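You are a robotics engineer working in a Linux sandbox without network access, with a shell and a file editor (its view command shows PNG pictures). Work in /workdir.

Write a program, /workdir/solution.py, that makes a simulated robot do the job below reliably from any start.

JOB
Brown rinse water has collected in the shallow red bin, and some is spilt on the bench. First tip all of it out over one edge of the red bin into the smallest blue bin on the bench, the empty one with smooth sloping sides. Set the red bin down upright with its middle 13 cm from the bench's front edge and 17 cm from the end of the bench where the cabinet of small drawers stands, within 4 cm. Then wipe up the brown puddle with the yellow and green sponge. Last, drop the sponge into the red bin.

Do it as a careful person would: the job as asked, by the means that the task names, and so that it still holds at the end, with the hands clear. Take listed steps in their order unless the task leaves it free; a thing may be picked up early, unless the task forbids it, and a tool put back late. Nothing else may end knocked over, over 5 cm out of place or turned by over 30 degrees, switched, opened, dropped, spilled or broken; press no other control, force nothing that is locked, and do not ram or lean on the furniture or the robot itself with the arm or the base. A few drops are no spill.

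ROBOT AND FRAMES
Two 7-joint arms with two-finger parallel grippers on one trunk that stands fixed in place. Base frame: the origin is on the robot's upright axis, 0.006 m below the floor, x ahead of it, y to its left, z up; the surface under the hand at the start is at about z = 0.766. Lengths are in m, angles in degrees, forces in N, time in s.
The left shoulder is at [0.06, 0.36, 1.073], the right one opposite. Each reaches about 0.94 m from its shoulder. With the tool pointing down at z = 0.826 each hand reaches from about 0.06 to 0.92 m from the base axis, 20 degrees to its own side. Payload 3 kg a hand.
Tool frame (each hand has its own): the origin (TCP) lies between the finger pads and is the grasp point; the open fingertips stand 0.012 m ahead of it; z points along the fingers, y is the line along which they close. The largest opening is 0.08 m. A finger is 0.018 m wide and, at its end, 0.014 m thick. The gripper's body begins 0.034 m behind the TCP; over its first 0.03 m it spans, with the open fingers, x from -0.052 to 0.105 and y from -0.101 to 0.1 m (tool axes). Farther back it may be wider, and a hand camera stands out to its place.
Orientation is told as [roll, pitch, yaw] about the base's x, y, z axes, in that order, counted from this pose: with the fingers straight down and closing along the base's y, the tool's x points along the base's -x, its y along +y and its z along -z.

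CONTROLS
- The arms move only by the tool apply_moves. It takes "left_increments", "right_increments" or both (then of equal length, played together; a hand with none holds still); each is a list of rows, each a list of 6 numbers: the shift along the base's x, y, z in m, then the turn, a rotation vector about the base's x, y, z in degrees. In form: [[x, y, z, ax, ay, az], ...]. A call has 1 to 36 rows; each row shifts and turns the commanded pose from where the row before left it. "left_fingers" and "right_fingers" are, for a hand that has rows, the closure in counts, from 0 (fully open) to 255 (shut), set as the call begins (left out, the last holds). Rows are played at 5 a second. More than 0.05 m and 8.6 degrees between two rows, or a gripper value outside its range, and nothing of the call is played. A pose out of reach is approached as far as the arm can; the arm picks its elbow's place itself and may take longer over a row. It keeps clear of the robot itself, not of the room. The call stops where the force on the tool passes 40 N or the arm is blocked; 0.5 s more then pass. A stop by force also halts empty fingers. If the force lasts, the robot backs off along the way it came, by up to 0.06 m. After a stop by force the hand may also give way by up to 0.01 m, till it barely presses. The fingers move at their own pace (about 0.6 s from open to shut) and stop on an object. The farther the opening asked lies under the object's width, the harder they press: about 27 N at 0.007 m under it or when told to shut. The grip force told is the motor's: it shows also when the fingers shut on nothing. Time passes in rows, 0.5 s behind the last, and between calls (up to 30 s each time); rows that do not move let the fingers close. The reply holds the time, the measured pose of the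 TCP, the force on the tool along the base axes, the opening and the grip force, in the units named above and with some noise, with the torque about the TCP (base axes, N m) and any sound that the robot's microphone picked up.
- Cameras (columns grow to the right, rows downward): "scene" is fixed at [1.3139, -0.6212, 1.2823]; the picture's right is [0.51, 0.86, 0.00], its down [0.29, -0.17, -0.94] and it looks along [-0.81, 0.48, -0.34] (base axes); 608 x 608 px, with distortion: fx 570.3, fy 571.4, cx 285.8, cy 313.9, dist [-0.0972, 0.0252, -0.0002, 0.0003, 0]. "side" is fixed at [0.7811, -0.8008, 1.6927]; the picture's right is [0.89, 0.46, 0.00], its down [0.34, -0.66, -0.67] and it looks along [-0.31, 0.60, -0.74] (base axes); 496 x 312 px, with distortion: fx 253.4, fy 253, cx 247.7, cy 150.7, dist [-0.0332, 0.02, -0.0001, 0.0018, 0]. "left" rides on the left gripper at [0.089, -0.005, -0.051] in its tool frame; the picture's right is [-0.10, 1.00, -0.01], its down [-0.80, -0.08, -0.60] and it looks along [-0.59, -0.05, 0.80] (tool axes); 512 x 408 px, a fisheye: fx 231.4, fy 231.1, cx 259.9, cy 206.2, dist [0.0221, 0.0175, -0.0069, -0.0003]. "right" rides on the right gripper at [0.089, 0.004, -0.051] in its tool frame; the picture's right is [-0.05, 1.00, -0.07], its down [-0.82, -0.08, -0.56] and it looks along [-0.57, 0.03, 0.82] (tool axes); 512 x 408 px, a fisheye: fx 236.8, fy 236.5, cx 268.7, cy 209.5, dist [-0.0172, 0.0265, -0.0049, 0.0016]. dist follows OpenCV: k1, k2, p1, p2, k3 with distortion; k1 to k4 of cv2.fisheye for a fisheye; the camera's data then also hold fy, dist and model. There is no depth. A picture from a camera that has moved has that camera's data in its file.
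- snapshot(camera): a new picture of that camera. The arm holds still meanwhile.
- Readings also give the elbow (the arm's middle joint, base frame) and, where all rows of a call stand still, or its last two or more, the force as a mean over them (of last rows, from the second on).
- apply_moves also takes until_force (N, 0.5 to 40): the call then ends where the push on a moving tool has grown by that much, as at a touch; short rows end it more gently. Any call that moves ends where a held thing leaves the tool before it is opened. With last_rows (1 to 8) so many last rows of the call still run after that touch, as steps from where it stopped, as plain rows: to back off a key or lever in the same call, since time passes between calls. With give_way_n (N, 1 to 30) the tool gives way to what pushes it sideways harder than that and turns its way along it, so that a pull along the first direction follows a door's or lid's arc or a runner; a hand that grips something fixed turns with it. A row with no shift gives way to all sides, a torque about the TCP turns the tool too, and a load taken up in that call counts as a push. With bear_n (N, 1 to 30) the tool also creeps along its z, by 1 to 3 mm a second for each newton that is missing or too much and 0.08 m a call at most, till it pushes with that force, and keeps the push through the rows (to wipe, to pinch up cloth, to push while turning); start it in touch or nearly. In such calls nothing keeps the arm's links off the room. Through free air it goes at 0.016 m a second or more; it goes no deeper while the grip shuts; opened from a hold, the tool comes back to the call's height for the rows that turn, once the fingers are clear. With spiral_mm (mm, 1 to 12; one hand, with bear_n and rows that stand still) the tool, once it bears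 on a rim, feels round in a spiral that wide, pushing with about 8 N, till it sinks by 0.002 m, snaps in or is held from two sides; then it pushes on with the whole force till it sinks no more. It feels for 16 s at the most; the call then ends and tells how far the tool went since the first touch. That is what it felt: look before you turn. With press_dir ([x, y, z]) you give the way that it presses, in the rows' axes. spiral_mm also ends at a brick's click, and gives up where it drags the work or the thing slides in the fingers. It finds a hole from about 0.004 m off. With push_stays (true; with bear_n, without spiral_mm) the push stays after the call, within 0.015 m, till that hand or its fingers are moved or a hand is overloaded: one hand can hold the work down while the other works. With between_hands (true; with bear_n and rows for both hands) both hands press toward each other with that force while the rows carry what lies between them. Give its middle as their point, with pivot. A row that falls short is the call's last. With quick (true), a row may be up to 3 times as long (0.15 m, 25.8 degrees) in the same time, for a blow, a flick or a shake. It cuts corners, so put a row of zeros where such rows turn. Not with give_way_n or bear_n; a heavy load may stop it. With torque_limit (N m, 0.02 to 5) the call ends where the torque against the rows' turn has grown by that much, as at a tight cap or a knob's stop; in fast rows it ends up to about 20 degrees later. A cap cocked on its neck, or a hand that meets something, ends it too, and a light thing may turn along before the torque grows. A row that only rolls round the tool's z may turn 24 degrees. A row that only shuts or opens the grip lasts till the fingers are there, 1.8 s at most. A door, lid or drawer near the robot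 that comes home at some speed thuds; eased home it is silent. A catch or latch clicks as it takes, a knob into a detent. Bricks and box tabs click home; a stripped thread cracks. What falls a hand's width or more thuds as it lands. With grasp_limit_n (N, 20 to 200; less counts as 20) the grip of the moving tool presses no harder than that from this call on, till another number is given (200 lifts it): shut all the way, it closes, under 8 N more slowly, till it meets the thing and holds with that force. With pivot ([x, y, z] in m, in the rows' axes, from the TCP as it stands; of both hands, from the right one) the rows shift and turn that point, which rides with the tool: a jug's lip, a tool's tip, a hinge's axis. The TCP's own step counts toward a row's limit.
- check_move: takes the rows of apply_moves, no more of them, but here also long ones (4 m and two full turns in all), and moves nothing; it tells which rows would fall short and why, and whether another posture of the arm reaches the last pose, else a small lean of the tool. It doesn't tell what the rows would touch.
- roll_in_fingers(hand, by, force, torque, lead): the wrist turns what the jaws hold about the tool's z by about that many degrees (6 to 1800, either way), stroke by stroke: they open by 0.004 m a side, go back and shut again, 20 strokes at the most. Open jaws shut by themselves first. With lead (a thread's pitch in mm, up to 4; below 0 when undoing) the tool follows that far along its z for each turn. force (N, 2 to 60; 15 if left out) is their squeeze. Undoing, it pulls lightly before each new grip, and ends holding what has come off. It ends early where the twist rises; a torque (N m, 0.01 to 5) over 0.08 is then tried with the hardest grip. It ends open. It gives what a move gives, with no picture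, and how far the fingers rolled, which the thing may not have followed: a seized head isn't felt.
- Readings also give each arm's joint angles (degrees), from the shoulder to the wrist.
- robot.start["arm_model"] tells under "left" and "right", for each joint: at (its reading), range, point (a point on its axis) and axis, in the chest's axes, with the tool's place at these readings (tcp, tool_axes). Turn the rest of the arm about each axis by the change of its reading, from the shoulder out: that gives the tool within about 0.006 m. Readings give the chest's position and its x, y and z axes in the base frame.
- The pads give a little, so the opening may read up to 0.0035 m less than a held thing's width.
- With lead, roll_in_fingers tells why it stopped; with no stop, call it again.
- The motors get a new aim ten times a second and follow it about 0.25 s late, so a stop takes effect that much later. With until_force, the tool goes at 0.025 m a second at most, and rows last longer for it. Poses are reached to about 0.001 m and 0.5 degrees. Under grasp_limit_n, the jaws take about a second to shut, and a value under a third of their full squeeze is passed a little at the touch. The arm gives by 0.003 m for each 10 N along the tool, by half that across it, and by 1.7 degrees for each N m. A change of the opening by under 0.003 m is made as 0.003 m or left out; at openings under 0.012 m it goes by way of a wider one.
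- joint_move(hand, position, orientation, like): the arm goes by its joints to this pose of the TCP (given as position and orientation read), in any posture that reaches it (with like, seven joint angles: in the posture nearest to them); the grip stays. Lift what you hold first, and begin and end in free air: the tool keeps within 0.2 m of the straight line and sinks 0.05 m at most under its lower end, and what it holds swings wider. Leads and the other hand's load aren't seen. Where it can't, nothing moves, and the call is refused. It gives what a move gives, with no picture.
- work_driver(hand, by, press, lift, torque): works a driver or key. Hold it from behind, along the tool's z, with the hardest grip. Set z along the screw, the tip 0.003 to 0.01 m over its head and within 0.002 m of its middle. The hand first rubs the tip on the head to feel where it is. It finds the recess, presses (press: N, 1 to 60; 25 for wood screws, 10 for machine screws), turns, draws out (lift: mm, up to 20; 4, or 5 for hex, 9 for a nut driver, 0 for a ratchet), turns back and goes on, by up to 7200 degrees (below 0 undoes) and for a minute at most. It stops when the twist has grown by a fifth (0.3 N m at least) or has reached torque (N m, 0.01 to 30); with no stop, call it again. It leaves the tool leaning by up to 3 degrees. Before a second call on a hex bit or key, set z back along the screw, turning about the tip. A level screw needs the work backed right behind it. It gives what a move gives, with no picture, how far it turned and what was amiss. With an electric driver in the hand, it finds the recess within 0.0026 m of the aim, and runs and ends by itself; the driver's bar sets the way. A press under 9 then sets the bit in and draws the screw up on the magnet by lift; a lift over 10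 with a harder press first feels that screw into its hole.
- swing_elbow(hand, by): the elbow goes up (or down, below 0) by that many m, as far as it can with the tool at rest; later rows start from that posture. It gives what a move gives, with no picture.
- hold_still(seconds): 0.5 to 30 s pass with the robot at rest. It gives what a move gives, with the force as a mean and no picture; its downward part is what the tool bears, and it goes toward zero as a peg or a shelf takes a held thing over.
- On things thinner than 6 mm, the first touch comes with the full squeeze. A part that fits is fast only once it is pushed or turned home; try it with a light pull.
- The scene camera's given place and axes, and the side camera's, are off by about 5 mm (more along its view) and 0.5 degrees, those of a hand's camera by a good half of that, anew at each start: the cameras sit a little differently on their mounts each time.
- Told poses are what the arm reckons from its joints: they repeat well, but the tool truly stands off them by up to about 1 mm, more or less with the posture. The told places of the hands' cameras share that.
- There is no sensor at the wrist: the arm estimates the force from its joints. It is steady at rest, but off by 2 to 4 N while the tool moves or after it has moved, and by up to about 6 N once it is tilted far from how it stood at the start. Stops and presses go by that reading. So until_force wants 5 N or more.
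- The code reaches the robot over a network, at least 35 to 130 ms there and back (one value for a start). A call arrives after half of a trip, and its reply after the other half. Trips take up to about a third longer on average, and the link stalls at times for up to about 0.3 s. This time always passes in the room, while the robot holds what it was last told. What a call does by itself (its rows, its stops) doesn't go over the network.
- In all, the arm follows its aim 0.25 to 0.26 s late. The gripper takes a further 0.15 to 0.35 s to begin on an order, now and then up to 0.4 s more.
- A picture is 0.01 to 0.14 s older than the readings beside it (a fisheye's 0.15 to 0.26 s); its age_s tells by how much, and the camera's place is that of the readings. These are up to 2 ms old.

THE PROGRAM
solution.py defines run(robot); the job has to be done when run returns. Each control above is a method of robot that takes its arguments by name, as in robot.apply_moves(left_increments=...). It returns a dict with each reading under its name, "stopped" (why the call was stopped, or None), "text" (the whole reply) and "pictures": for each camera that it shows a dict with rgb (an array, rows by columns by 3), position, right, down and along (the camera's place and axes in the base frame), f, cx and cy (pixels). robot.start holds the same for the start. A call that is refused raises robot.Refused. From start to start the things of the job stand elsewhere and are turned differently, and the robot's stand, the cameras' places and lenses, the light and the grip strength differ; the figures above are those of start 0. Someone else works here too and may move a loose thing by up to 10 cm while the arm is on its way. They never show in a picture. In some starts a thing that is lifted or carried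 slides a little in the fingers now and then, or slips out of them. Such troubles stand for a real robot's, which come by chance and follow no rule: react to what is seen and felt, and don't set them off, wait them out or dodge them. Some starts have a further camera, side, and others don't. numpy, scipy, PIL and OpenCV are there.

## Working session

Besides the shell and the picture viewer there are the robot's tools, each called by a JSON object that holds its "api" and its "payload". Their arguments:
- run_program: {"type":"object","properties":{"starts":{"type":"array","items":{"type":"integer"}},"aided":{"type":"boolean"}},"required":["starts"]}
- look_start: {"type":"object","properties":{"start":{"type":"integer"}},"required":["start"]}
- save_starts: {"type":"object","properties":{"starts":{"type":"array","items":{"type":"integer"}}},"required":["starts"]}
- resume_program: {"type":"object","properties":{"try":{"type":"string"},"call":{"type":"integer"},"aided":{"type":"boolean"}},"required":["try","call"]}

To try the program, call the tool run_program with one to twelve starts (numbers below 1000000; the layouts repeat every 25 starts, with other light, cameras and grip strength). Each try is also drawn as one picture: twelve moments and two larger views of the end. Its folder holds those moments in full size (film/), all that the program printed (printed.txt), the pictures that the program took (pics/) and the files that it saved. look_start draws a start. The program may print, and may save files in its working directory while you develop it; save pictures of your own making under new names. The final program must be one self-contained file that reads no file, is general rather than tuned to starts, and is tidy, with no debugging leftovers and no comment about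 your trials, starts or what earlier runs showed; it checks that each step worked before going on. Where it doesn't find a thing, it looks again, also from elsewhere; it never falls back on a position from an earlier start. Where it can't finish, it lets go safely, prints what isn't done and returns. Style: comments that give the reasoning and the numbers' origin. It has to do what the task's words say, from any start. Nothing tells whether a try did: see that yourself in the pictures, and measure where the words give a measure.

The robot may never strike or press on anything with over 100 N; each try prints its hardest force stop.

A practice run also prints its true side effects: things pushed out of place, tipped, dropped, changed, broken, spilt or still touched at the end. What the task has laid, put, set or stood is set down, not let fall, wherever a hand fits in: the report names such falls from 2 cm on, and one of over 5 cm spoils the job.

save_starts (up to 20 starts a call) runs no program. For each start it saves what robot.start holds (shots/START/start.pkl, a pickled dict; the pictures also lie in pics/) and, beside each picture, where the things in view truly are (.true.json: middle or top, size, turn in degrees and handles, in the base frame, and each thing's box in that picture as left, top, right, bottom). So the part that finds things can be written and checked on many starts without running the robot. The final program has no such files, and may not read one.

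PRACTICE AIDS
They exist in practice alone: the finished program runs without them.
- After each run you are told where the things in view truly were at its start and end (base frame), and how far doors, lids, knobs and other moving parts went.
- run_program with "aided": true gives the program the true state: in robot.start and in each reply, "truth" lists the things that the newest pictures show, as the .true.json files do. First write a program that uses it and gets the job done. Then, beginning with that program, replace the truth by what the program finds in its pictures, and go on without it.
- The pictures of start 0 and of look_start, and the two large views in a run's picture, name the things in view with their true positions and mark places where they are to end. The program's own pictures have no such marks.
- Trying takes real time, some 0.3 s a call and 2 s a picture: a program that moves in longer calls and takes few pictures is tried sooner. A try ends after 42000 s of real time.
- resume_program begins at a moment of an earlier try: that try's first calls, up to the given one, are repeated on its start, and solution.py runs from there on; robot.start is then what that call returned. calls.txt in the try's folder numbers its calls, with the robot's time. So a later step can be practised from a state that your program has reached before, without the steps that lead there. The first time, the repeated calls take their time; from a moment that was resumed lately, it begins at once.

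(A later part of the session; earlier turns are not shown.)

```bash
cd /workdir && cat dev/build.sh && cat dev/p1.py
```

```text
#!/bin/sh
cd /workdir; cat dev/p1.py dev/p2.py "$@" > solution.py; python3 -m py_compile solution.py
"""Tip the red bin's water into the small blue bin, set the red bin down, wipe up, bin the sponge.

The left hand works with the red bin and the right one with the sponge. Everything is found
with the two hand cameras: they are the best calibrated ones and can be taken close.
Lengths are in m, angles in degrees and forces in N, in the base frame unless said otherwise.
"""
from dataclasses import dataclass

import cv2
import numpy as np
from scipy import ndimage
from scipy.optimize import least_squares
from scipy.spatial.transform import Rotation

X, Y, Z = np.eye(3)
FINGERS_DOWN = np.diag([-1.0, 1.0, -1.0])  # the tool's axes at orientation [0, 0, 0]

# The red bin's place, from the job's words.
FROM_FRONT, FROM_END, PLACE_TOLERANCE = 0.13, 0.17, 0.04

# The things' outer shapes as stacks of rounded rectangles, measured on the things themselves.
# A row is (height, half width along the thing's x, half length along its y, corner radius).
RED_BIN = np.array([[0.003, 0.0614, 0.1416, 0.008],
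                    [0.069, 0.0686, 0.1478, 0.016],
                    [0.075, 0.0686, 0.1478, 0.016]])
BLUE_BIN = np.array([[0.003, 0.076, 0.130, 0.012],
                     [0.060, 0.090, 0.145, 0.012],
                     [0.115, 0.117, 0.169, 0.028],
                     [0.130, 0.117, 0.169, 0.028]])
SPONGE = np.array([[0.001, 0.032, 0.047, 0.008],
                   [0.031, 0.032, 0.047, 0.008]])
SCOURER = SPONGE + [[0.023, 0, 0, 0], [0, 0, 0, 0]]  # its green top layer
RED_HEIGHT, BLUE_HEIGHT, SPONGE_HEIGHT = RED_BIN[-1, 0], BLUE_BIN[-1, 0], SPONGE[-1, 0]
CRATE_HEIGHT = 0.17  # the two big crates, with the liner in one of them
CRATE_BULGE = 0.022  # by which that liner stands out over the crate's foot

# The gripper, from its data sheet.
FULL_OPENING = 0.08
FINGERTIP = 0.012  # ahead of the TCP
PALM = 0.034  # behind the TCP
# Round the underside of the palm, with the camera's stalk on one side and a block on the other.
HAND_OUTLINE = np.array([[x, side * y, -PALM] for side in (1, -1) for x, y in (
    (0.105, 0.02), (0.075, 0.02), (0.045, 0.025), (0.032, 0.05), (0.032, 0.075), (0.03, 0.102), (0, 0.102),
    (-0.03, 0.102), (-0.032, 0.075), (-0.032, 0.05), (-0.052, 0.025), (-0.052, 0))])


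class Setback(Exception):
    """A step did not work out; the text says what was seen or felt."""


# ------------------------------------------------------------------------------------ geometry

def turn(axis, degrees):
    axis = np.asarray(axis, float)
    return Rotation.from_rotvec(axis / np.linalg.norm(axis) * degrees, degrees=True).as_matrix()


def box_distance(points, half, radius=0.0):
    """Signed distance of 2-d points from a rounded rectangle about the origin."""
    over = np.abs(points) - half + np.expand_dims(radius, -1)
    return np.linalg.norm(np.maximum(over, 0), axis=-1) + np.minimum(over.max(-1), 0) - radius


def grid(xs, ys, z=0.0):
    x, y = np.meshgrid(xs, ys, indexing="ij")
    return np.stack([x, y, np.full(x.shape, z)], -1)


@dataclass
class Pose:
    """A frame. A thing's origin is the middle of its foot; the bench's is its front corner at the
    cabinet's end, with x toward the back and y off that end."""
    at: np.ndarray
    axes: np.ndarray

    def to_base(self, points):
        return self.at + np.asarray(points) @ self.axes.T

    def to_local(self, points):
        return (np.asarray(points) - self.at) @ self.axes

    def __matmul__(self, other):
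        return Pose(self.to_base(other.at), self.axes @ other.axes)

    def inverse(self):
        return Pose(-self.at @ self.axes, self.axes.T)

    def shifted(self, by):
        return Pose(self.at + by, self.axes)

    def at_height(self, z):
        return self.shifted(Z * (z - self.at[2]))

    def step_to(self, other):
        """Shift and rotation vector that lead to the other pose, as one row of apply_moves."""
        spin = Rotation.from_matrix(other.axes @ self.axes.T).as_rotvec(degrees=True)
        return np.r_[other.at - self.at, spin]

    def stepped(self, row):
        spin = Rotation.from_rotvec(row[3:], degrees=True).as_matrix()
        return Pose(self.at + row[:3], spin @ self.axes)

    @property
    def yaw(self):
        return np.degrees(np.arctan2(-self.axes[0, 1], self.axes[1, 1]))

    @property
    def tilt(self):
        return np.degrees(np.arccos(np.clip(self.axes[2, 2], -1, 1)))


def upright(at, yaw=0.0):
    return Pose(np.array(at, float), turn(Z, yaw))


def hand_down(at, yaw=0.0, pitch=0.0):
    """The tool pointing down; a positive pitch brings its camera's view nearer to the vertical."""
    return Pose(np.array(at, float), turn(Z, yaw) @ turn(Y, pitch) @ FINGERS_DOWN)


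def apart(a, b):
    return np.linalg.norm(a.at[:2] - b.at[:2])


# -------------------------------------------------------------------------------------- seeing

def sample(image, pixels):
    if image.dtype == bool:
        return sample(image.astype(np.float32), pixels) > 0.5
    return cv2.remap(image, pixels.astype(np.float32), None, cv2.INTER_LINEAR)


def blobs(mask, least):
    """The mask's connected parts of at least so many cells, holes filled, the largest first."""
    labels, _ = ndimage.label(ndimage.binary_opening(mask))
    sizes = np.bincount(labels.ravel())[1:]
    return [ndimage.binary_fill_holes(labels == i + 1)
            for i in np.argsort(-sizes)[:5] if sizes[i] >= least]


class View:
    """A picture of a hand's fisheye camera, with its geometry and colour measures."""

    def __init__(self, picture, side, tool, opening):
        self.side, self.tool = side, tool
        axes = np.column_stack([picture["right"], picture["down"], picture["along"]])
        self.camera = Pose(np.array(picture["position"], float), axes)
        self.focal = np.array([picture["f"], picture["fy"]])
        self.centre = np.array([picture["cx"], picture["cy"]])
        self.lens = np.r_[np.asarray(picture["dist"])[::-1], 1.0]
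        self.rgb = cv2.GaussianBlur(np.asarray(picture["rgb"], np.float32), (0, 0), 0.8)
        # Logs of colour ratios hardly change with light and shade; the 8 calms dark grain.
        logs = np.log(self.rgb + 8)
        self.redness = logs[..., 0] - logs[..., 1]
        self.blueness = logs[..., 2] - logs[..., 1]
        self.clear = self._clear_of_hand(opening)
        # As (redness, blueness) the bench is about (-0.25, -0.1), the floor (0, -0.1), red
        # plastic (1, -0.1) and blue plastic (-0.45, 0.5). The limits lie midway.
        self.red = self.redness > 0.45
        self.blue = self.blueness - self.redness > 0.55

    def _bend(self, angle):
        return np.polyval(self.lens, np.minimum(angle, 1.3) ** 2)  # holds only inside the picture

    def pixels(self, points):
        local = self.camera.to_local(points)
        off_axis = np.linalg.norm(local[..., :2], axis=-1, keepdims=True) + 1e-12
        angle = np.arctan2(off_axis, local[..., 2:])
        return self.centre + self.focal * local[..., :2] / off_axis * angle * self._bend(angle)

    def rays(self, pixels):
        flat = (pixels - self.centre) / self.focal
        angle = bent = np.linalg.norm(flat, axis=-1, keepdims=True) + 1e-12
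        for _ in range(8):
            angle = bent / self._bend(angle)
        return np.concatenate([flat / bent * np.sin(angle), np.cos(angle)], -1) @ self.camera.axes.T

    def on_plane(self, rays, z):
        reach = (z - self.camera.at[2]) / np.minimum(rays[..., 2:], -0.05)
        return self.camera.at + reach * rays

    def _clear_of_hand(self, opening):
        """The pixels inside the lens's circle (1.13 rad) that neither palm nor fingers cover."""
        rows, columns = self.redness.shape
        rays = self.rays(np.stack(np.meshgrid(np.arange(1.5, columns, 4), np.arange(1.5, rows, 4)), -1))
        clear = rays @ self.camera.axes[:, 2] > np.cos(1.07)
        rays, eye = rays @ self.tool.axes, self.tool.to_local(self.camera.at)
        clear &= rays[..., 2] > np.tan(np.radians(20)) * np.abs(rays[..., 0])  # the palm's edge
        for z in np.linspace(-0.03, FINGERTIP + 0.004, 16):  # slices of the fingers, 5 mm to spare
            hit = eye + rays * (z - eye[2]) / np.maximum(rays[..., 2:], 1e-3)
            behind_pad = np.abs(hit[..., 1]) - opening / 2
            clear &= (np.abs(hit[..., 0]) > 0.015) | (behind_pad < -0.004) | (behind_pad > 0.025 - 0.3 * z)
        clear[[0, -1]] = clear[:, [0, -1]] = False
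        return cv2.resize(clear.astype(np.uint8), (columns, rows), interpolation=cv2.INTER_NEAREST) > 0

    def outline(self, blob, convex=True):
        """Rays that graze a blob's edge, placed where the colour has changed by half, so that
        neither blur nor the blob's own threshold makes the thing look larger or smaller."""
        found, _ = cv2.findContours(blob.astype(np.uint8), cv2.RETR_EXTERNAL, cv2.CHAIN_APPROX_NONE)
        line = ndimage.gaussian_filter1d(max(found, key=len)[:, 0].astype(float), 2, axis=0, mode="wrap")
        along = np.roll(line, -2, 0) - np.roll(line, 2, 0)
        across = along[:, ::-1] * [1, -1] / (np.linalg.norm(along, axis=1, keepdims=True) + 1e-9)
        line, across = line[::3], across[::3]
        steps = np.arange(-3.5, 3.6, 0.5)
        probes = line[:, None] + steps[:, None] * across[:, None]
        colours = sample(self.rgb, probes)
        colours = colours - colours[:, -1:]
        share = (colours * colours[:, :1]).sum(-1) / ((colours[:, :1] ** 2).sum(-1) + 1e-9)
        shift = steps[0] + 0.5 * (np.clip(share, 0, 1).sum(1) - 0.5)
        rays = self.rays(line + shift[:, None] * across)
        keep = sample(self.clear, probes).all(1)
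        if convex:  # then a bay in the outline is a label or a glint
            local = rays @ self.camera.axes
            flat = np.float32(local[:, :2] / local[:, 2:] * self.focal)
            hull = cv2.convexHull(flat)
            depth = np.array([cv2.pointPolygonTest(hull, point.tolist(), True) for point in flat])
            keep &= depth * local[:, 2] ** 2 < 6
        return rays[keep]

    def against_bench(self, bench):
        """Redness and blueness less those of the bench, which takes the colour cast out."""
        near = bench.to_local(self.camera.at)[1] + np.arange(-0.3, 0.3, 0.01)
        pixels = self.pixels(bench.to_base(grid(np.arange(0.01, 0.26, 0.01), np.minimum(near, -0.01))))
        bare = sample(self.clear & ~self.blue & (self.redness < -0.05), pixels)
        if not bare.any():
            raise Setback("the bench is out of the camera's sight")
        return [ndimage.gaussian_filter(measure, 1) - np.median(sample(measure, pixels)[bare])
                for measure in (self.redness, self.blueness)]


@dataclass
class Sighting:
    view: View
    rays: np.ndarray  # along a thing's outline


def misses(shape, pose, sighting, mount):
    """By how many pixels each ray passes outside the shape (below 0: cuts into it).
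    mount is the camera's error on its bracket: a shift and a small turn (rad) in tool axes."""
    view = sighting.view
    eye = pose.to_local(view.camera.at + view.tool.axes @ mount[:3])
    rays = (sighting.rays + np.cross(view.tool.axes @ mount[3:], sighting.rays)) @ pose.axes
    steep = np.maximum(-rays[:, 2], 0.05)
    reach = np.maximum(eye[2] - shape[:, 0], 0.005) / steep[:, None]
    beside = box_distance(eye[:2] + reach[..., None] * rays[:, None, :2], shape[:, 1:3], shape[:, 3])
    return (beside / reach).min(1) * view.focal[0] * np.sqrt(steep)


MOUNT_ERROR = np.array([0.003] * 3 + [0.005] * 3)  # what the hand cameras' data may be off by


@dataclass
class Fit:
    pose: Pose
    mount: np.ndarray
    share: float  # of the outline that lies within 2.5 pixels of the shape, in the worst picture

    def agrees(self, shape, sighting):
        """Whether a later picture shows the thing still there. Closer pictures magnify errors."""
        return np.mean(np.abs(misses(shape, self.pose, sighting, self.mount)) < 6) > 0.7


def fit_shape(shape, sightings, guess, height_error=0.002):
    """Fit an upright shape to its outlines in pictures of one camera. The camera's mounting error
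    is fitted too: it turns with the hand and the thing doesn't, so turned views tell them apart."""
    scale = np.r_[0.1, 0.1, height_error, 30.0, MOUNT_ERROR]

    def unpack(values):
        values = values * scale
        return upright(guess.at + values[:3], guess.yaw + values[3]), values[4:]

    def residuals(values, slack):
        pose, mount = unpack(values)
        off = np.concatenate([misses(shape, pose, each, mount) for each in sightings])
        # Cauchy loss: parts of an outline belong to labels, glints or neighbours. Neighbouring
        # edge points share their errors, so each counts as if it were good to 2 pixels only.
        return np.r_[np.sign(off) * slack * np.sqrt(np.log1p((off / slack) ** 2)) / 2, values]

    values = np.zeros(len(scale))
    for slack in (6.0, 1.5):
        values = least_squares(residuals, values, args=(slack,), max_nfev=20, ftol=1e-4).x
    pose, mount = unpack(values)
    share = min(np.mean(np.abs(misses(shape, pose, each, mount)) < 2.5) for each in sightings)
    return Fit(upright(pose.at, (pose.yaw + 90) % 180 - 90), mount, share)


def sight(view, mask, shape, bench_z, height_error=0.002):
    """The blob of the mask that has the given shape, as (Sighting, Fit), or None."""
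    height, half = shape[-1, 0], shape[-1, 1:3]
    for blob in blobs(mask, 150):
        rays = view.outline(blob)
        if len(rays) < 15:
            continue
        points = view.on_plane(rays, bench_z + height)[:, :2]
        middle, sides, angle = cv2.minAreaRect(points.astype(np.float32))
        size = np.sort(sides) / (2 * half)
        if size.min() < 0.55 or size.max() > 2.2:  # part may be hidden, or side faces add to it
            continue
        sighting = Sighting(view, rays)
        guess = upright([*middle, bench_z], angle + 90 * (sides[0] > sides[1]))
        fit = fit_shape(shape, [sighting], guess, height_error)
        if fit.share > 0.65 and abs(fit.pose.at[2] - bench_z) < 0.01 + 2 * height_error:
            return sighting, fit
    return None


def red_outline(view):
    """The red bin from so close that it overfills the picture."""
    found = blobs(view.red, 10000)
    rays = view.outline(found[0]) if found else []
    return Sighting(view, rays) if len(rays) > 30 else None


def covers(view, shape, pose, points):
    """By how many pixels the points appear outside the shape's outline (below 0: within it)."""
    rays = points.reshape(-1, 3) - view.camera.at
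    rays /= np.linalg.norm(rays, axis=1, keepdims=True)
    return misses(shape, pose, Sighting(view, rays), np.zeros(6)).reshape(points.shape[:-1])


def sight_sponge(view, bench):
    """The sponge by its green scourer, which is (-0.2, -0.23) against the bench. Its yellow foam is
    of no use here: a narrow strip of that looks like the puddle."""
    redder, bluer = view.against_bench(bench)
    green = (redder < -0.04) & (bluer < -0.06) & (redder + bluer < -0.19)
    return sight(view, green, SCOURER, bench.at[2])


SCORES = []#DEV
def find_blue_bin(view, bench, known=None):
    """The blue bin of the small size that is blue all over inside, that is, empty. In a picture it
    runs into the crate behind it, so only its front and ends are asked to border on other colours.
    It has to show whole, lest half a crate be taken for it, unless its place is known roughly."""
    cell = 0.005
    cells = bench.to_base(grid(np.arange(-0.2, 0.5, cell), np.arange(-1.3, 0.05, cell), BLUE_HEIGHT))
    pixels = view.pixels(cells)
    seen = np.float32(sample(view.clear & ~view.red, pixels))
    plan = seen * np.where(sample(view.blue, pixels), 1, -1).astype(np.float32)
    span = np.arange(-60, 61) * cell
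    near = upright((known or view.camera).at, bench.yaw).at_height(bench.at[2])  # for the perspective
    patch = near.to_base(grid(span, span, BLUE_HEIGHT))
    best = (0.0, None)
    for yaw in range(-40, 41, 4):
        pose = near @ upright([0, 0, 0], yaw)
        beside = covers(view, BLUE_BIN, pose, patch)
        inside = beside < 0
        edge = inside & (beside > -10)
        around = ~inside & (beside < 10) & (pose.to_local(patch)[..., 0] < 0.05)
        pattern = np.float32(inside / inside.sum() + edge / edge.sum() - 2 * around / around.sum()) / 4
        scores = cv2.filter2D(plan, -1, pattern, borderType=cv2.BORDER_CONSTANT)
        if known:
            scores /= np.maximum(cv2.filter2D(seen, -1, np.abs(pattern), borderType=cv2.BORDER_CONSTANT), 0.4)
            scores *= np.linalg.norm((cells - known.at)[..., :2], axis=-1) < 0.12
        peak = np.unravel_index(scores.argmax(), scores.shape)
        if scores[peak] > best[0]:
            best = (scores[peak], upright(cells[peak] - Z * BLUE_HEIGHT, pose.yaw))
    score, guess = best
    SCORES.append(round(float(score), 2))#DEV
    if score < 0.76:  # 1 is a perfect match; a corner of a bigger crate gives up to 0.7
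        return None
    rays = np.concatenate([view.outline(blob, convex=False) for blob in blobs(view.blue, 1000)])
    rays = rays[np.abs(covers(view, BLUE_BIN, guess, view.camera.at + rays)) < 10]
    if len(rays) < 30:
        return None
    fit = fit_shape(BLUE_BIN, [Sighting(view, rays)], guess)
    return fit.pose if fit.share > 0.65 else None


def find_bench(views, bench_z):
    """The bench's frame, from the lines where its green meets the grey floor, or None.
    The cabinet of drawers stands at the end on the robot's left."""
    cell = 0.004
    cells = grid(np.arange(0.2, 1.15, cell), np.arange(-0.9, 0.95, cell), bench_z)
    fronts, ends = [], []
    for view in views:
        pixels = view.pixels(cells)
        plain = view.clear & (view.redness < 0.2) & (np.abs(view.blueness - view.redness - 0.05) < 0.35)
        near = np.linalg.norm((cells - view.camera.at)[..., :2], axis=-1) < 0.55
        plain = ndimage.binary_erosion(sample(plain, pixels) & near, iterations=4)
        redness = ndimage.gaussian_filter(sample(view.redness, pixels), 1)
        for found, axis, inward in ((fronts, 0, 2), (ends, 1, -2)):
            inner, outer = np.roll(redness, -inward, axis), np.roll(redness, inward, axis)
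            step = outer - inner  # about 0.2 at the edge, 0.1 where the bench glares
            crest = step == ndimage.maximum_filter1d(step, 5, axis)
            found.append(cells[plain & crest & (step > 0.07) & (inner < -0.05)])
    fronts, ends = np.concatenate(fronts), np.concatenate(ends)

    def lengths_in_line(offsets):
        """For each offset, the length of edge that was seen within 6 mm of it."""
        ordered = np.sort(offsets)
        return cell * (np.searchsorted(ordered, offsets + 0.006) - np.searchsorted(ordered, offsets - 0.006))

    if min(len(fronts), len(ends)) < 25:
        return None
    offsets = max((fronts @ turn(Z, yaw)[:, 0] for yaw in np.arange(-20, 20.1, 0.5)),
                  key=lambda each: lengths_in_line(each).max())
    edge = fronts[np.abs(offsets - offsets[lengths_in_line(offsets).argmax()]) < 0.01]
    if np.ptp(edge[:, 1]) < 0.5:
        return None
    slope, x_at_axis = np.polyfit(edge[:, 1], edge[:, 0], 1)
    front = upright([x_at_axis, 0, bench_z], -np.degrees(np.arctan(slope)))
    back, along, _ = front.to_local(ends).T
    along = along[(back > 0) & (back < 0.6)]
    lengths = lengths_in_line(along)
    # The grey scale's side makes such a line as well; the bench's end is the outermost one.
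    lines = along[lengths > max(0.12, 0.4 * lengths.max(initial=0))]
    if not len(lines):
        return None
    return front @ upright([0, np.median(lines[lines > lines.max() - 0.015]), 0])


def find_brown(view, bench, sponge, faintest):
    """Patches of brown water, the largest first, each as points in the bench's frame. Against the
    bench a puddle is (0.11, -0.2); faintest is the share of that contrast which still counts."""
    cell = 0.002
    under = bench.to_local(view.camera.at)[1]
    cells = grid(np.arange(0.012, 0.3, cell), np.arange(under - 0.3, under + 0.3, cell))
    points = bench.to_base(cells)
    redder, bluer = view.against_bench(bench)
    brown = (redder - bluer > 0.31 * faintest) & (bluer < -0.12 * faintest) & (redder > 0) & ~view.red
    plan = sample(brown & view.clear, view.pixels(points))
    if sponge is not None:
        plan &= covers(view, SPONGE + [0, 0.006, 0.006, 0], sponge, points) > 2
    plan = ndimage.binary_closing(ndimage.binary_opening(plan), iterations=4)  # bridges glints
    return [cells[blob] for blob in blobs(plan, 0.5e-4 / cell ** 2)]


class Clutter:
    """What stands on the bench around a place, from a picture taken above it. Seen from there, each
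    thing covers its own foot and the bench behind it, so bench that shows is free all the way up."""
    CELL = 0.004

    def __init__(self, view, bench, blue_bin):
        self.blue_bin = blue_bin
        self.corner = Pose(bench.to_base([-0.2, bench.to_local(view.camera.at)[1] - 0.45, 0]), bench.axes)
        points = self.corner.to_base(grid(np.arange(0, 0.75, self.CELL), np.arange(0, 0.9, self.CELL)))
        pixels = view.pixels(points)
        known = sample(view.clear, pixels) & (bench.to_local(points)[..., 0] > 0.02)
        known &= covers(view, BLUE_BIN, blue_bin, points) > 5
        # The opening takes out ring gauges (0.03 wide) that mirror a crate's blue.
        crates = ndimage.binary_opening(known & sample(view.blue, pixels), iterations=5)
        redder, bluer = view.against_bench(bench)
        metal = ndimage.binary_opening(known & sample((bluer > 0.03) & (redder + bluer > 0.17), pixels))
        self.crates = ndimage.distance_transform_edt(~crates) * self.CELL
        self.low_things = ndimage.distance_transform_edt(~metal) * self.CELL

    def _least(self, distances, points):
        index = np.round(self.corner.to_local(points).reshape(-1, 3)[:, :2] / self.CELL).astype(int)
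        return distances[tuple(np.clip(index, 0, np.array(distances.shape) - 1).T)].min()

    def room_for_hand(self, tool):
        """The gap between a hand that works at bench level and the bins, which are taller."""
        points = tool.to_base(HAND_OUTLINE)
        to_rim = box_distance(self.blue_bin.to_local(points)[:, :2], BLUE_BIN[-1, 1:3], BLUE_BIN[-1, 3])
        return min(to_rim.min(), self._least(self.crates, points) - CRATE_BULGE)

    def room_on_bench(self, points):
        return self._least(self.low_things, points)
```

```bash
cd /workdir && cat dev/p2.py && cat dev/dbg.py
```

```text
# -------------------------------------------------------------------------------------- moving

ROW_TIME, ROWS_PER_CALL = 0.2, 36
ROW_SHIFT, ROW_TURN = 0.048, 8.4  # just under the most that a row may ask
TOUCH = 7.0  # the force reading is off by up to 4 N in motion


class Arm:
    def __init__(self, robot, side):
        self.robot, self.side = robot, side
        self._read(robot.start)

    def _read(self, reply):
        spin = Rotation.from_euler("xyz", reply[f"{self.side}_orientation"], degrees=True).as_matrix()
        self.pose = Pose(np.array(reply[f"{self.side}_position"], float), spin @ FINGERS_DOWN)
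        self.opening = reply[f"{self.side}_width"]
        self.squeeze = reply[f"{self.side}_finger_force"]
        return reply

    def look(self):
        picture = self._read(self.robot.snapshot(camera=self.side))["pictures"][self.side]
        return View(picture, self.side, self.pose, self.opening)

    def wait(self, seconds):
        self._read(self.robot.hold_still(seconds=seconds))

    def _play(self, rows, **options):
        """Play the rows; return why they were stopped, or None."""
        for part in np.array_split(np.array(rows), -(-len(rows) // ROWS_PER_CALL)):
            reply = self._read(self.robot.apply_moves(**{f"{self.side}_increments": part.tolist()}, **options))
            if reply["stopped"]:
                return reply["stopped"]
        return None

    def _rows(self, poses, speed, spin, eased):
        rows, last = [], self.pose
        shift, swing = min(speed * ROW_TIME, ROW_SHIFT), min(spin * ROW_TIME, ROW_TURN)
        for pose in poses:
            leg = last.step_to(pose)
            count = max(np.linalg.norm(leg[:3]) / shift, np.linalg.norm(leg[3:]) / swing, 1e-6)
            if eased:  # half a cosine, whose middle is pi / 2 times as fast as its mean
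                done = (1 - np.cos(np.linspace(0, np.pi, int(np.ceil(count * np.pi / 2)) + 1))) / 2
            else:
                done = np.linspace(0, 1, int(np.ceil(count)) + 1)
            rows.extend(np.diff(done)[:, None] * leg)
            last = pose
        return rows

    def move(self, *poses, speed=0.22, spin=40.0, eased=False, **options):
        """Go through the poses on straight lines, at no more than speed m/s and spin degrees/s."""
        stopped = self._play(self._rows(poses, speed, spin, eased), **options)
        if stopped:
            raise Setback(f"the {self.side} hand {stopped}")
        short = self.pose.step_to(poses[-1])
        if np.linalg.norm(short[:3]) > 0.015 or np.linalg.norm(short[3:]) > 5:
            raise Setback(f"the {self.side} hand did not get to {poses[-1].at.round(3)}")

    def feel(self, pose, speed=0.025):
        """Go toward the pose, but only until something is touched; return whether that happened."""
        return bool(self._play(self._rows([pose], speed, 10.0, False), until_force=TOUCH))

    def grip(self, opening, **options):
        counts = int(round(255 * (1 - opening / FULL_OPENING)))
        self._play([np.zeros(6)], **{f"{self.side}_fingers": counts}, **options)

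    def reaches(self, *poses):
        rows = [a.step_to(b).tolist() for a, b in zip((self.pose,) + poses, poses)]
        return "fall short" not in self.robot.check_move(**{f"{self.side}_increments": rows})["text"]

    def travel(self, pose, over):
        """Go to the pose without coming below the height over on the way across. The hand turns by
        way of yaw 0 where it changes sides, since the wrist cannot go round the other way."""
        way = [self.pose.at_height(max(over, self.pose.at[2])), pose.at_height(max(over, pose.at[2])), pose]
        if abs(self.pose.yaw - pose.yaw) > 150:
            way.insert(1, hand_down((way[0].at + way[1].at) / 2, (self.pose.yaw + pose.yaw) / 2))
        self.move(*way)


# ------------------------------------------------------------------------------------- the job

# The bench's height is told as about 0.766; this only starts the fit that measures it.
ROUGH_BENCH_Z, ROUGH_BENCH_Z_ERROR = 0.766, 0.015
TRIES = 4

# The red bin is pinched in the middle of the long wall that faces the robot: nothing stands on that
# side, and the load's lever is only half the bin's width. The wall is 3 mm thick and its middle
# 0.0635 from the bin's. 0.025 under the rim the pads clear the lip and the palm keeps 9 mm off it.
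RED_WALL = 0.003
RED_GRIP = hand_down([-0.0635, 0, RED_HEIGHT - 0.025], yaw=-90)
RED_SPOUT = np.array([0, 0.145, RED_HEIGHT])  # the middle of the short edge that the water leaves by
RED_CARRY = BLUE_HEIGHT + 0.045  # its foot above the bench

# Tipping over the short edge keeps the stream (0.12 wide) well within the blue bin's mouth (0.2).
# Rows: tilt, the spout's place along the blue bin, its height above the bench. The spout sinks to
# the rim's level as soon as the tilt allows, for a short fall. Upright walls drain past 90 degrees.
TIPPING = np.array([[0, 0.03, RED_CARRY + RED_HEIGHT],
                    [45, -0.03, BLUE_HEIGHT + 0.03],
                    [65, -0.03, BLUE_HEIGHT + 0.005],
                    [106, -0.03, BLUE_HEIGHT + 0.005]])

# The sponge is pinched across its width, with the fingertips above the ring gauges' 0.014 and so
# well clear of the bench in wiping. Squashed to this opening it pushes back with about 8 N.
SPONGE_GRIP_HEIGHT, SPONGE_OPENING = FINGERTIP + 0.015, 0.036
WIPE_PRESS = 0.005  # the foam gives about 1 mm for each newton


class Job:
    def __init__(self, robot):
        self.left, self.right = Arm(robot, "left"), Arm(robot, "right")
        self.bench = self.red_bin = self.blue_bin = self.sponge = self.puddle = None
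        self.poured = self.placed = self.wiped = self.dropped = False

    @property
    def bench_z(self):
        return ROUGH_BENCH_Z if self.bench is None else self.bench.at[2]

    @property
    def above_all(self):
        """A height of the TCP at which the fingers, even with the sponge, pass over the crates."""
        return self.bench_z + CRATE_HEIGHT + 0.05

    def look_from(self, arm, pose):
        arm.travel(pose, self.above_all)
        return arm.look()

    # ---- finding things

    def find_red_bin(self):
        """Look for the red bin from above; return its sighting. The hand is pitched, so that the
        camera stands behind the bench's front edge and still sees it."""
        places = [(0.56, 0.42), (0.56, 0.15), (0.66, 0.5), (0.45, 0.4)]
        if self.red_bin is not None:
            places.insert(0, self.red_bin.at[:2])
        for x, y in places:
            view = self.look_from(self.left, hand_down([x, y, self.bench_z + 0.3], pitch=28))
            found = sight(view, view.red, RED_BIN, self.bench_z, ROUGH_BENCH_Z_ERROR)
            if found:
                self.red_bin = found[1].pose
                return found[0]
        raise Setback("the red bin is not to be seen standing upright on the bench")

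    def find_blue_bin(self):
        places = [(0.56, -0.08), (0.56, -0.25), (0.62, 0.02), (0.56, -0.45)]
        if self.blue_bin is not None:
            places.insert(0, self.blue_bin.at[:2] - [0, 0.05])
        for x, y in places:
            view = self.look_from(self.right, hand_down([x, y, self.bench_z + 0.42], pitch=20))
            found = find_blue_bin(view, self.bench)
            if found:
                self.blue_bin = found
                return view
        raise Setback("the small blue bin is not to be seen")

    def find_sponge(self):
        """Look for the sponge from above the bench's front strip; return its sighting."""
        beside = self.bench.to_local(self.blue_bin.at)[1]
        places = [self.bench.to_base([0.2, beside - gap, 0]) for gap in (0.42, 0.3, 0.6, 0.75)]
        if self.sponge is not None:
            places.insert(0, self.sponge.at + X * 0.07)
        for x, y, _ in places:
            view = self.look_from(self.right, hand_down([x, y, self.bench_z + 0.26], pitch=20))
            found = sight_sponge(view, self.bench)
            if found:
                self.sponge = found[1].pose
                return found[0]
        raise Setback("the sponge is not to be seen lying on the bench")

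    def survey(self):
        """Find the bench's height by the red bin that stands on it, and then its edges."""
        views = [self.find_red_bin().view]
        height = self.red_bin.at[2]
        for arm, x, y in ((self.right, 0.56, -0.15), (self.left, 0.5, 0.58), (self.right, 0.5, -0.45)):
            views.append(self.look_from(arm, hand_down([x, y, height + 0.42], pitch=20)))
            self.bench = find_bench(views, height)
            if self.bench is not None and self.bench.to_local(self.red_bin.at)[1] < -0.05:
                return
        self.bench = None
        raise Setback("the bench's front edge and end are not to be seen")

    # ---- the red bin

    def holds_red_bin(self):
        return RED_WALL / 2 < self.left.opening < 3 * RED_WALL and self.left.squeeze > 10

    def aim_at_red_bin(self):
        """Bring the open fingers over the red bin's wall. It has to lie midway between them to about a
        millimetre, or their closing jerks the bin and the water splashes: hence three views, each with
        the hand turned otherwise. If they disagree, the bin has been moved meanwhile."""
        for _ in range(TRIES):
            sightings = [self.find_red_bin()]
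            view = self.look_from(self.left, self.red_bin @ hand_down([0, 0.05, RED_HEIGHT + 0.18], -90))
            found = sight(view, view.red, RED_BIN, self.bench_z, ROUGH_BENCH_Z_ERROR)
            if not found or apart(found[1].pose, self.red_bin) > 0.02:
                continue
            sightings.append(found[0])
            fit = fit_shape(RED_BIN, sightings, found[1].pose, ROUGH_BENCH_Z_ERROR)
            self.left.grip(0.03)
            self.left.move((fit.pose @ RED_GRIP).at_height(fit.pose.at[2] + RED_HEIGHT + FINGERTIP + 0.015))
            close = red_outline(self.left.look())
            if close:
                fit = fit_shape(RED_BIN, sightings + [close], fit.pose, ROUGH_BENCH_Z_ERROR)
                if fit.share > 0.7:
                    return fit
        raise Setback("the views of the red bin do not agree")

    def take_red_bin(self):
        fit = self.aim_at_red_bin()
        self.red_bin = fit.pose
        self.bench = self.bench.at_height(fit.pose.at[2])
        if self.left.feel(fit.pose @ RED_GRIP):
            raise Setback("the fingers met something on the way to the red bin's wall")
        close = red_outline(self.left.look())
        if not (close and fit.agrees(RED_BIN, close)):
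            raise Setback("the red bin's wall is not between the fingers")
        self.left.grip(0.013)  # the narrowest that the fingers go to directly
        self.left.grip(0.0, grasp_limit_n=60)  # above their full squeeze; a limit makes them shut slowly
        if not self.holds_red_bin():
            raise Setback("the fingers did not get the red bin's wall")
        self.carry(self.red_bin.shifted(Z * RED_CARRY), speed=0.08)

    def carry(self, *poses, speed=0.12, spin=15.0, eased=True):
        """Move the held red bin through these poses of its own."""
        self.left.move(*(pose @ RED_GRIP for pose in poses), speed=speed, spin=spin, eased=eased)
        if not self.holds_red_bin():
            raise Setback("the red bin has left the fingers")

    def tipped(self, tilt):
        """The red bin's pose over the blue bin at this tilt."""
        along, height = (np.interp(tilt, TIPPING[:, 0], TIPPING[:, column]) for column in (1, 2))
        axes = self.blue_bin.axes @ turn(X, -tilt)
        spout = self.blue_bin.at_height(self.bench_z).to_base([0, along, height])
        return Pose(spout - axes @ RED_SPOUT, axes)

    def tip(self, to, rate):
        now = (self.left.pose @ RED_GRIP.inverse()).tilt
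        tilts = np.linspace(now, to, int(abs(to - now) / (rate * ROW_TIME)) + 2)[1:]
        self.carry(*map(self.tipped, tilts), speed=0.2, spin=40.0, eased=False)

    def pour(self):
        for _ in range(TRIES):
            self.find_blue_bin()
            # From here the right hand still sees the blue bin, clear of the red one's rising end.
            watch = self.blue_bin.at + self.bench.axes @ [-0.08, -0.45, 0.47]
            self.right.move(Pose(watch, turn(X, 30) @ FINGERS_DOWN))
            self.carry(self.tipped(0))
            seen = find_blue_bin(self.right.look(), self.bench, self.blue_bin)
            if seen is not None and apart(seen, self.blue_bin) < 0.02:
                break
            self.carry(self.red_bin.shifted(Z * RED_CARRY))
        else:
            raise Setback("the blue bin is not under the red one")
        self.tip(45, rate=12.0)
        self.tip(TIPPING[-1, 0], rate=6.0)  # slowly, so that the water runs and does not gush
        self.left.wait(3.0)  # the last of it drips off
        if not self.holds_red_bin():
            raise Setback("the red bin has left the fingers")
        self.poured = True
        self.tip(0, rate=25.0)

    def set_down(self, place):
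        """Stand the held red bin on the bench, by touch, and let go of it."""
        place = place.at_height(self.bench_z)
        self.carry(place.shifted(Z * RED_CARRY), place.shifted(Z * 0.035), speed=0.18, spin=25.0)
        touched = self.left.feel((place @ RED_GRIP).shifted(Z * -0.012), speed=0.015)
        if not touched or self.left.pose.at[2] > (place @ RED_GRIP).at[2] + 0.03:
            raise Setback("the red bin did not come down on the bench")
        self.red_bin = place
        self.left.grip(0.03)
        self.left.move(self.left.pose.at_height(self.above_all), speed=0.12)

    def red_bin_is_placed(self):
        """Measure it; half of the tolerance is kept for the errors of measuring."""
        self.find_red_bin()
        self.placed = apart(self.red_bin, self.red_place) < PLACE_TOLERANCE / 2
        return self.placed

    @property
    def red_place(self):
        return self.bench @ upright([FROM_FRONT, -FROM_END, 0])

    def empty_and_place_red_bin(self):
        self.take_red_bin()
        if not self.poured:
            self.pour()
        self.set_down(self.red_place)
        if not self.red_bin_is_placed():
            raise Setback("the red bin stands off its place")

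    # ---- the sponge

    def holds_sponge(self):
        return self.right.opening < SPONGE_OPENING + 0.012 and self.right.squeeze > 2

    def sponge_grip(self, clutter):
        """The best grip across the sponge, and the room that it leaves the hand. Where a bin is in the
        way, the hand goes askew or off the middle, by as much as the open fingers and the foam allow."""
        options = []
        for yaw in self.sponge.yaw + np.array([-90, 90]):
            for skew in range(-15, 16, 5):
                for shift in np.arange(-0.015, 0.016, 0.005):
                    if -95 < yaw + skew < 165:  # the wrist's range here
                        grip = hand_down(self.sponge.to_base([0, shift, 0]), yaw + skew)
                        grip = grip.at_height(self.bench_z + SPONGE_GRIP_HEIGHT)
                        room = clutter.room_for_hand(grip)
                        cost = ((skew / 15) ** 2 + (shift / 0.015) ** 2 + abs(yaw - 90) / 900
                                + (max(0.0, 0.025 - room) / 0.007) ** 2)
                        options.append((cost, room, grip))
        _, room, grip = min(options, key=lambda option: option[0])
        return grip, room

    def take_sponge(self):
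        self.right.grip(FULL_OPENING)
        for _ in range(TRIES):
            first = self.find_sponge()
            clutter = Clutter(first.view, self.bench, self.blue_bin)
            if self.puddle is None:
                self.note_puddle(first.view, self.sponge)
            grip, room = self.sponge_grip(clutter)
            if room < 0.005:
                raise Setback("there is no room for the hand at the sponge")
            found = sight_sponge(self.look_from(self.right, grip.shifted(Z * 0.13)), self.bench)
            if not found or apart(found[1].pose, self.sponge) > 0.018:
                continue
            fit = fit_shape(SCOURER, [first, found[0]], found[1].pose)
            self.sponge = fit.pose
            grip, _ = self.sponge_grip(clutter)
            self.right.move(grip.at_height(self.bench_z + SPONGE_HEIGHT + FINGERTIP + 0.012), speed=0.08)
            close = sight_sponge(self.right.look(), self.bench)
            if close and apart(close[1].pose, self.sponge) < 0.012:
                self.sponge = fit_shape(SCOURER, [first, found[0], close[0]], fit.pose).pose
                break
        else:
            raise Setback("the views of the sponge do not agree")
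        grip, _ = self.sponge_grip(clutter)
        if self.right.feel(grip):
            if self.right.pose.at[2] > grip.at[2] + 0.004:
                raise Setback("the fingers met something on the way to the sponge")
            self.right.move(self.right.pose.shifted(Z * 0.003))  # off the top of a ring gauge
        self.right.grip(SPONGE_OPENING)
        if not self.holds_sponge():
            raise Setback("the fingers did not get the sponge")
        self.in_hand = self.right.pose.inverse() @ self.sponge.at_height(self.bench_z)
        self.bring_sponge(self.right.pose.shifted(Z * 0.03), speed=0.08)

    def bring_sponge(self, *poses, **options):
        self.right.move(*poses, **options)
        if not self.holds_sponge():
            raise Setback("the sponge has left the fingers")

    def note_puddle(self, view, sponge):
        patches = find_brown(view, self.bench, sponge, faintest=0.4)
        if patches and np.ptp(patches[0], axis=0).max() > 0.025:
            self.puddle = patches[0]

    def look_past_sponge(self, place):
        """A view of a place on the bench, which the held sponge leaves free on the camera's side."""
        pose = self.bench @ hand_down([place[0], place[1] + 0.035, CRATE_HEIGHT + 0.05], 90)
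        view = self.look_from(self.right, pose)
        if not self.holds_sponge():
            raise Setback("the sponge has left the fingers")
        return view

    def wipe_over(self, wet, clutter, press):
        """Strokes square to the front edge, with the sponge broadside on. The hand then shows its narrow
        side to the blue bin, and the fingers' flats push the sponge along."""
        (near, right, _), (far, left, _) = wet.min(0), wet.max(0)
        half_width, half_length = SPONGE[-1, 1:3]

        def tool(x, y, z):
            pose = self.bench @ hand_down([x, y, z], 90)
            return pose.shifted(-pose.axes @ self.in_hand.at)

        # Two lanes at the least, whose outer sides overlap the water's by 0.02.
        spread = max((left - right) / 2 + 0.02 - half_length, 0.008)
        lanes = (left + right) / 2 + np.linspace(-spread, spread, 2 + int(spread / 0.025))
        lanes = np.r_[lanes.mean(), lanes]
        start, end = far + half_width + 0.012, max(near - 0.005, half_width + 0.01)
        foot = grid(np.linspace(-half_width, half_width, 9), np.linspace(-1, 1, 15) * (half_length + spread))
        while start > far - half_width / 2 and (
                clutter.room_on_bench(self.bench.to_base(foot[-3:] + [start, lanes[0], 0])) < 0.006
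                or clutter.room_for_hand(tool(start, lanes[1], 0)) < 0.012):
            start -= 0.004
        for index in range(len(lanes)):
            while lanes[index] > right and min(clutter.room_for_hand(tool(x, lanes[index], 0))
                                               for x in np.linspace(start, end, 4)) < 0.012:
                lanes[index] -= 0.002
        self.bring_sponge(tool(start, lanes[0], 0).at_height(self.right.pose.at[2]))
        self.bring_sponge(tool(start, lanes[0], 0.015), speed=0.12)
        self.bring_sponge(tool(start, lanes[0], -press), speed=0.025)
        back = min(start, far + 0.015)
        self.bring_sponge(*(tool(x, y, -press) for y in lanes for x in (back, end, back)), speed=0.06)
        self.bring_sponge(self.right.pose.shifted(Z * 0.03), speed=0.06)

    def wipe(self):
        if not self.holds_sponge():
            self.take_sponge()
        beside = self.bench.to_local(self.blue_bin.at)[1]
        for gap in (0.28, 0.45, 0.62):
            if self.puddle is None:
                view = self.look_past_sponge([0.12, beside - gap])
                self.note_puddle(view, view.tool @ self.in_hand)
        if self.puddle is None:
            raise Setback("the puddle is not to be seen")
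        middle, wet = self.puddle.mean(0), [self.puddle]
        view = self.look_past_sponge(middle)
        for count in range(TRIES):
            self.wipe_over(np.concatenate(wet), Clutter(view, self.bench, self.blue_bin), WIPE_PRESS + 0.001 * count)
            view = self.look_past_sponge(middle)
            wet = [patch for patch in find_brown(view, self.bench, view.tool @ self.in_hand, faintest=0.25)
                   if np.linalg.norm(patch.mean(0) - middle) < 0.08]
            if not wet:
                self.wiped = True
                return
        raise Setback("brown water still shows on the bench")

    def drop_pose(self):
        """Where to let go. The red bin stands at the edge of the right arm's reach, so the sponge goes
        in toward its near end, with the hand leaning outward no more than it has to."""
        rim = self.bench_z + RED_HEIGHT
        for lean, along in ((0, 0.06), (12, 0.07), (22, 0.07), (32, 0.07), (42, 0.07), (52, 0.08)):
            target = self.red_bin.to_base([0, -along, 0])
            outward = (target - RIGHT_SHOULDER) * [1, 1, 0]
            outward /= np.linalg.norm(outward)
            axes = turn(np.cross(outward, Z), lean) @ hand_down(target, self.red_bin.yaw + 90).axes
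            lowest = (np.r_[HAND_OUTLINE, OPEN_FINGERTIPS] @ axes[2]).min()
            pose = Pose(target - axes @ (self.in_hand.to_base(Z * SPONGE_HEIGHT / 2)), axes)
            pose = pose.at_height(rim + 0.01 - lowest)
            spare = pose.shifted(outward * 0.012)
            if self.right.reaches(spare.at_height(self.above_all), spare):
                break
        return pose

    def sponge_is_in_red_bin(self):
        view = self.find_red_bin().view
        cell = 0.004
        mouth = self.red_bin.to_base(grid(np.arange(-0.058, 0.059, cell), np.arange(-0.138, 0.139, cell), RED_HEIGHT))
        foam = ~view.red & (view.redness + view.blueness < -0.25)
        return sample(foam, view.pixels(mouth)).sum() * cell ** 2 > 0.001

    def drop_sponge(self):
        if not self.red_bin_is_placed():
            self.empty_and_place_red_bin()
        if not self.holds_sponge():
            self.take_sponge()
        self.left.move(LEFT_ASIDE)
        home = hand_down(self.right.pose.at, self.bench.yaw + 90).at_height(self.above_all)
        self.right.travel(home, self.above_all)
        pose = self.drop_pose()
        self.bring_sponge(pose.at_height(self.above_all), eased=True)
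        self.bring_sponge(pose, speed=0.08)
        self.right.grip(FULL_OPENING)
        self.right.move(pose.at_height(self.above_all), home)
        self.dropped = self.sponge_is_in_red_bin()
        if not self.dropped:
            raise Setback("the sponge is not in the red bin")

    # ---- recovering

    def make_safe(self):
        """After a setback: the red bin back on the bench, and the hands up in free air."""
        if self.holds_red_bin():
            held = self.left.pose @ RED_GRIP.inverse()
            if held.tilt > 10:
                self.tip(0, rate=15.0)
            else:
                self.carry(held.at_height(self.bench_z + RED_CARRY))
            self.set_down(self.red_bin)
        for arm in (self.left, self.right):
            if arm.opening < 0.02:
                arm.grip(0.03)
            if arm.pose.at[2] < self.above_all - 0.01:
                arm.move(arm.pose.at_height(self.above_all), speed=0.1)

    def attempt(self, step):
        for _ in range(TRIES):
            try:
                step()
                return True
            except Setback as setback:
                print(f"{step.__name__}: {setback}")
                self.make_safe()
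        return False


RIGHT_SHOULDER = np.array([0.06, -0.36, 1.073])
LEFT_ASIDE = hand_down([0.4, 0.68, 1.2])
OPEN_FINGERTIPS = np.array([[x, y, FINGERTIP] for x in (-0.01, 0.01) for y in (-0.055, 0.055)])


def run(robot):
    job = Job(robot)
    try:
        for step in (job.survey, job.empty_and_place_red_bin, job.wipe, job.drop_sponge):
            if not job.attempt(step):
                break
    except (Setback, robot.Refused) as trouble:
        print(f"Giving up: {trouble}")
    print(job.poured, job.placed, job.wiped, job.dropped)


# ---- development logging (not part of the final program)
import pickle as _pk, time as _tm, traceback as _tb, sys as _sys
_real_run = run
_LOG = open('log.txt', 'w'); _VIEWS = []; _T = {}
def _log(*a): print(*a, file=_LOG, flush=True)
def _ps(p): return None if p is None else f"{p.at.round(4).tolist()} yaw {p.yaw:.1f} tilt {p.tilt:.1f}"
class _Proxy:
    def __init__(s, r): s.r = r; s.start = r.start; s.Refused = r.Refused; s.n = 0
    def __getattr__(s, name):
        def call(**kw):
            rep = getattr(s.r, name)(**kw); s.n += 1
            h = kw.get('camera') or kw.get('hand') or ('right' if 'right_increments' in kw else 'left')
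            who = '>'.join(f.name for f in _tb.extract_stack()[:-1] if f.name in vars(Job) and f.name != 'attempt')
            if name == 'check_move': _log(s.n, who, 'check', rep['text'][:120]); return rep
            if name == 'snapshot': _log(s.n, who, 'snap', h, 'view', len(_VIEWS))
            else:
                extra = {k: v for k, v in rep.items() if k not in s.start and not any(w in k for w in ('allow', 'mean', 'truth', 'stopped'))}
                _log(s.n, f"t={rep['time_s']}", who, h[0], rep[h+'_position'], rep[h+'_orientation'], 'F', rep[h+'_wrist_force'], 'w', rep[h+'_width'], 'g', rep[h+'_finger_force'], 'q', [round(q) for q in rep[h+'_joint angles']], 'STOP '+rep['stopped'][:150] if rep['stopped'] else '', 'EXTRA %s' % extra if extra else '')
            if name == 'snapshot':
                for t in rep.get('truth') or []:
                    if t['name'] in ('red reject bin', 'small blue parts bin', 'sponge'):
                        v = (t['centre'], t.get('yaw'), t.get('tilt'))
                        if _T.get(t['name']) != v: _log('      TRUE', t['name'], *v)
                        _T[t['name']] = v
                s.truth = rep.get('truth'); s.pic = rep['pictures']
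            return rep
        return call
def _wrap(name, fmt):
    f = globals()[name]
    def g(*a, **k):
        r = f(*a, **k); _log('   ', name, None if r is None else fmt(r)); return r
    globals()[name] = g
_wrap('fit_shape', lambda r: f"{_ps(r.pose)} share {r.share:.2f}")
_wrap('find_bench', _ps); _wrap('find_blue_bin', lambda r: (_ps(r), globals().get('SCORES')))
_wrap('find_brown', lambda r: [(len(p), p.min(0)[:2].round(3).tolist(), p.max(0)[:2].round(3).tolist()) for p in r])
_look = Arm.look
def _look2(self):
    v = _look(self); _VIEWS.append((self.robot.n, self.robot.pic[self.side], self.side, (self.pose.at, self.pose.axes), self.opening, self.robot.truth)); return v
Arm.look = _look2
def run(robot):
    t0 = _tm.time()
    try: _real_run(_Proxy(robot))
    finally:
        _pk.dump(_VIEWS, open('views.pkl', 'wb')); _log('real', round(_tm.time() - t0))
```

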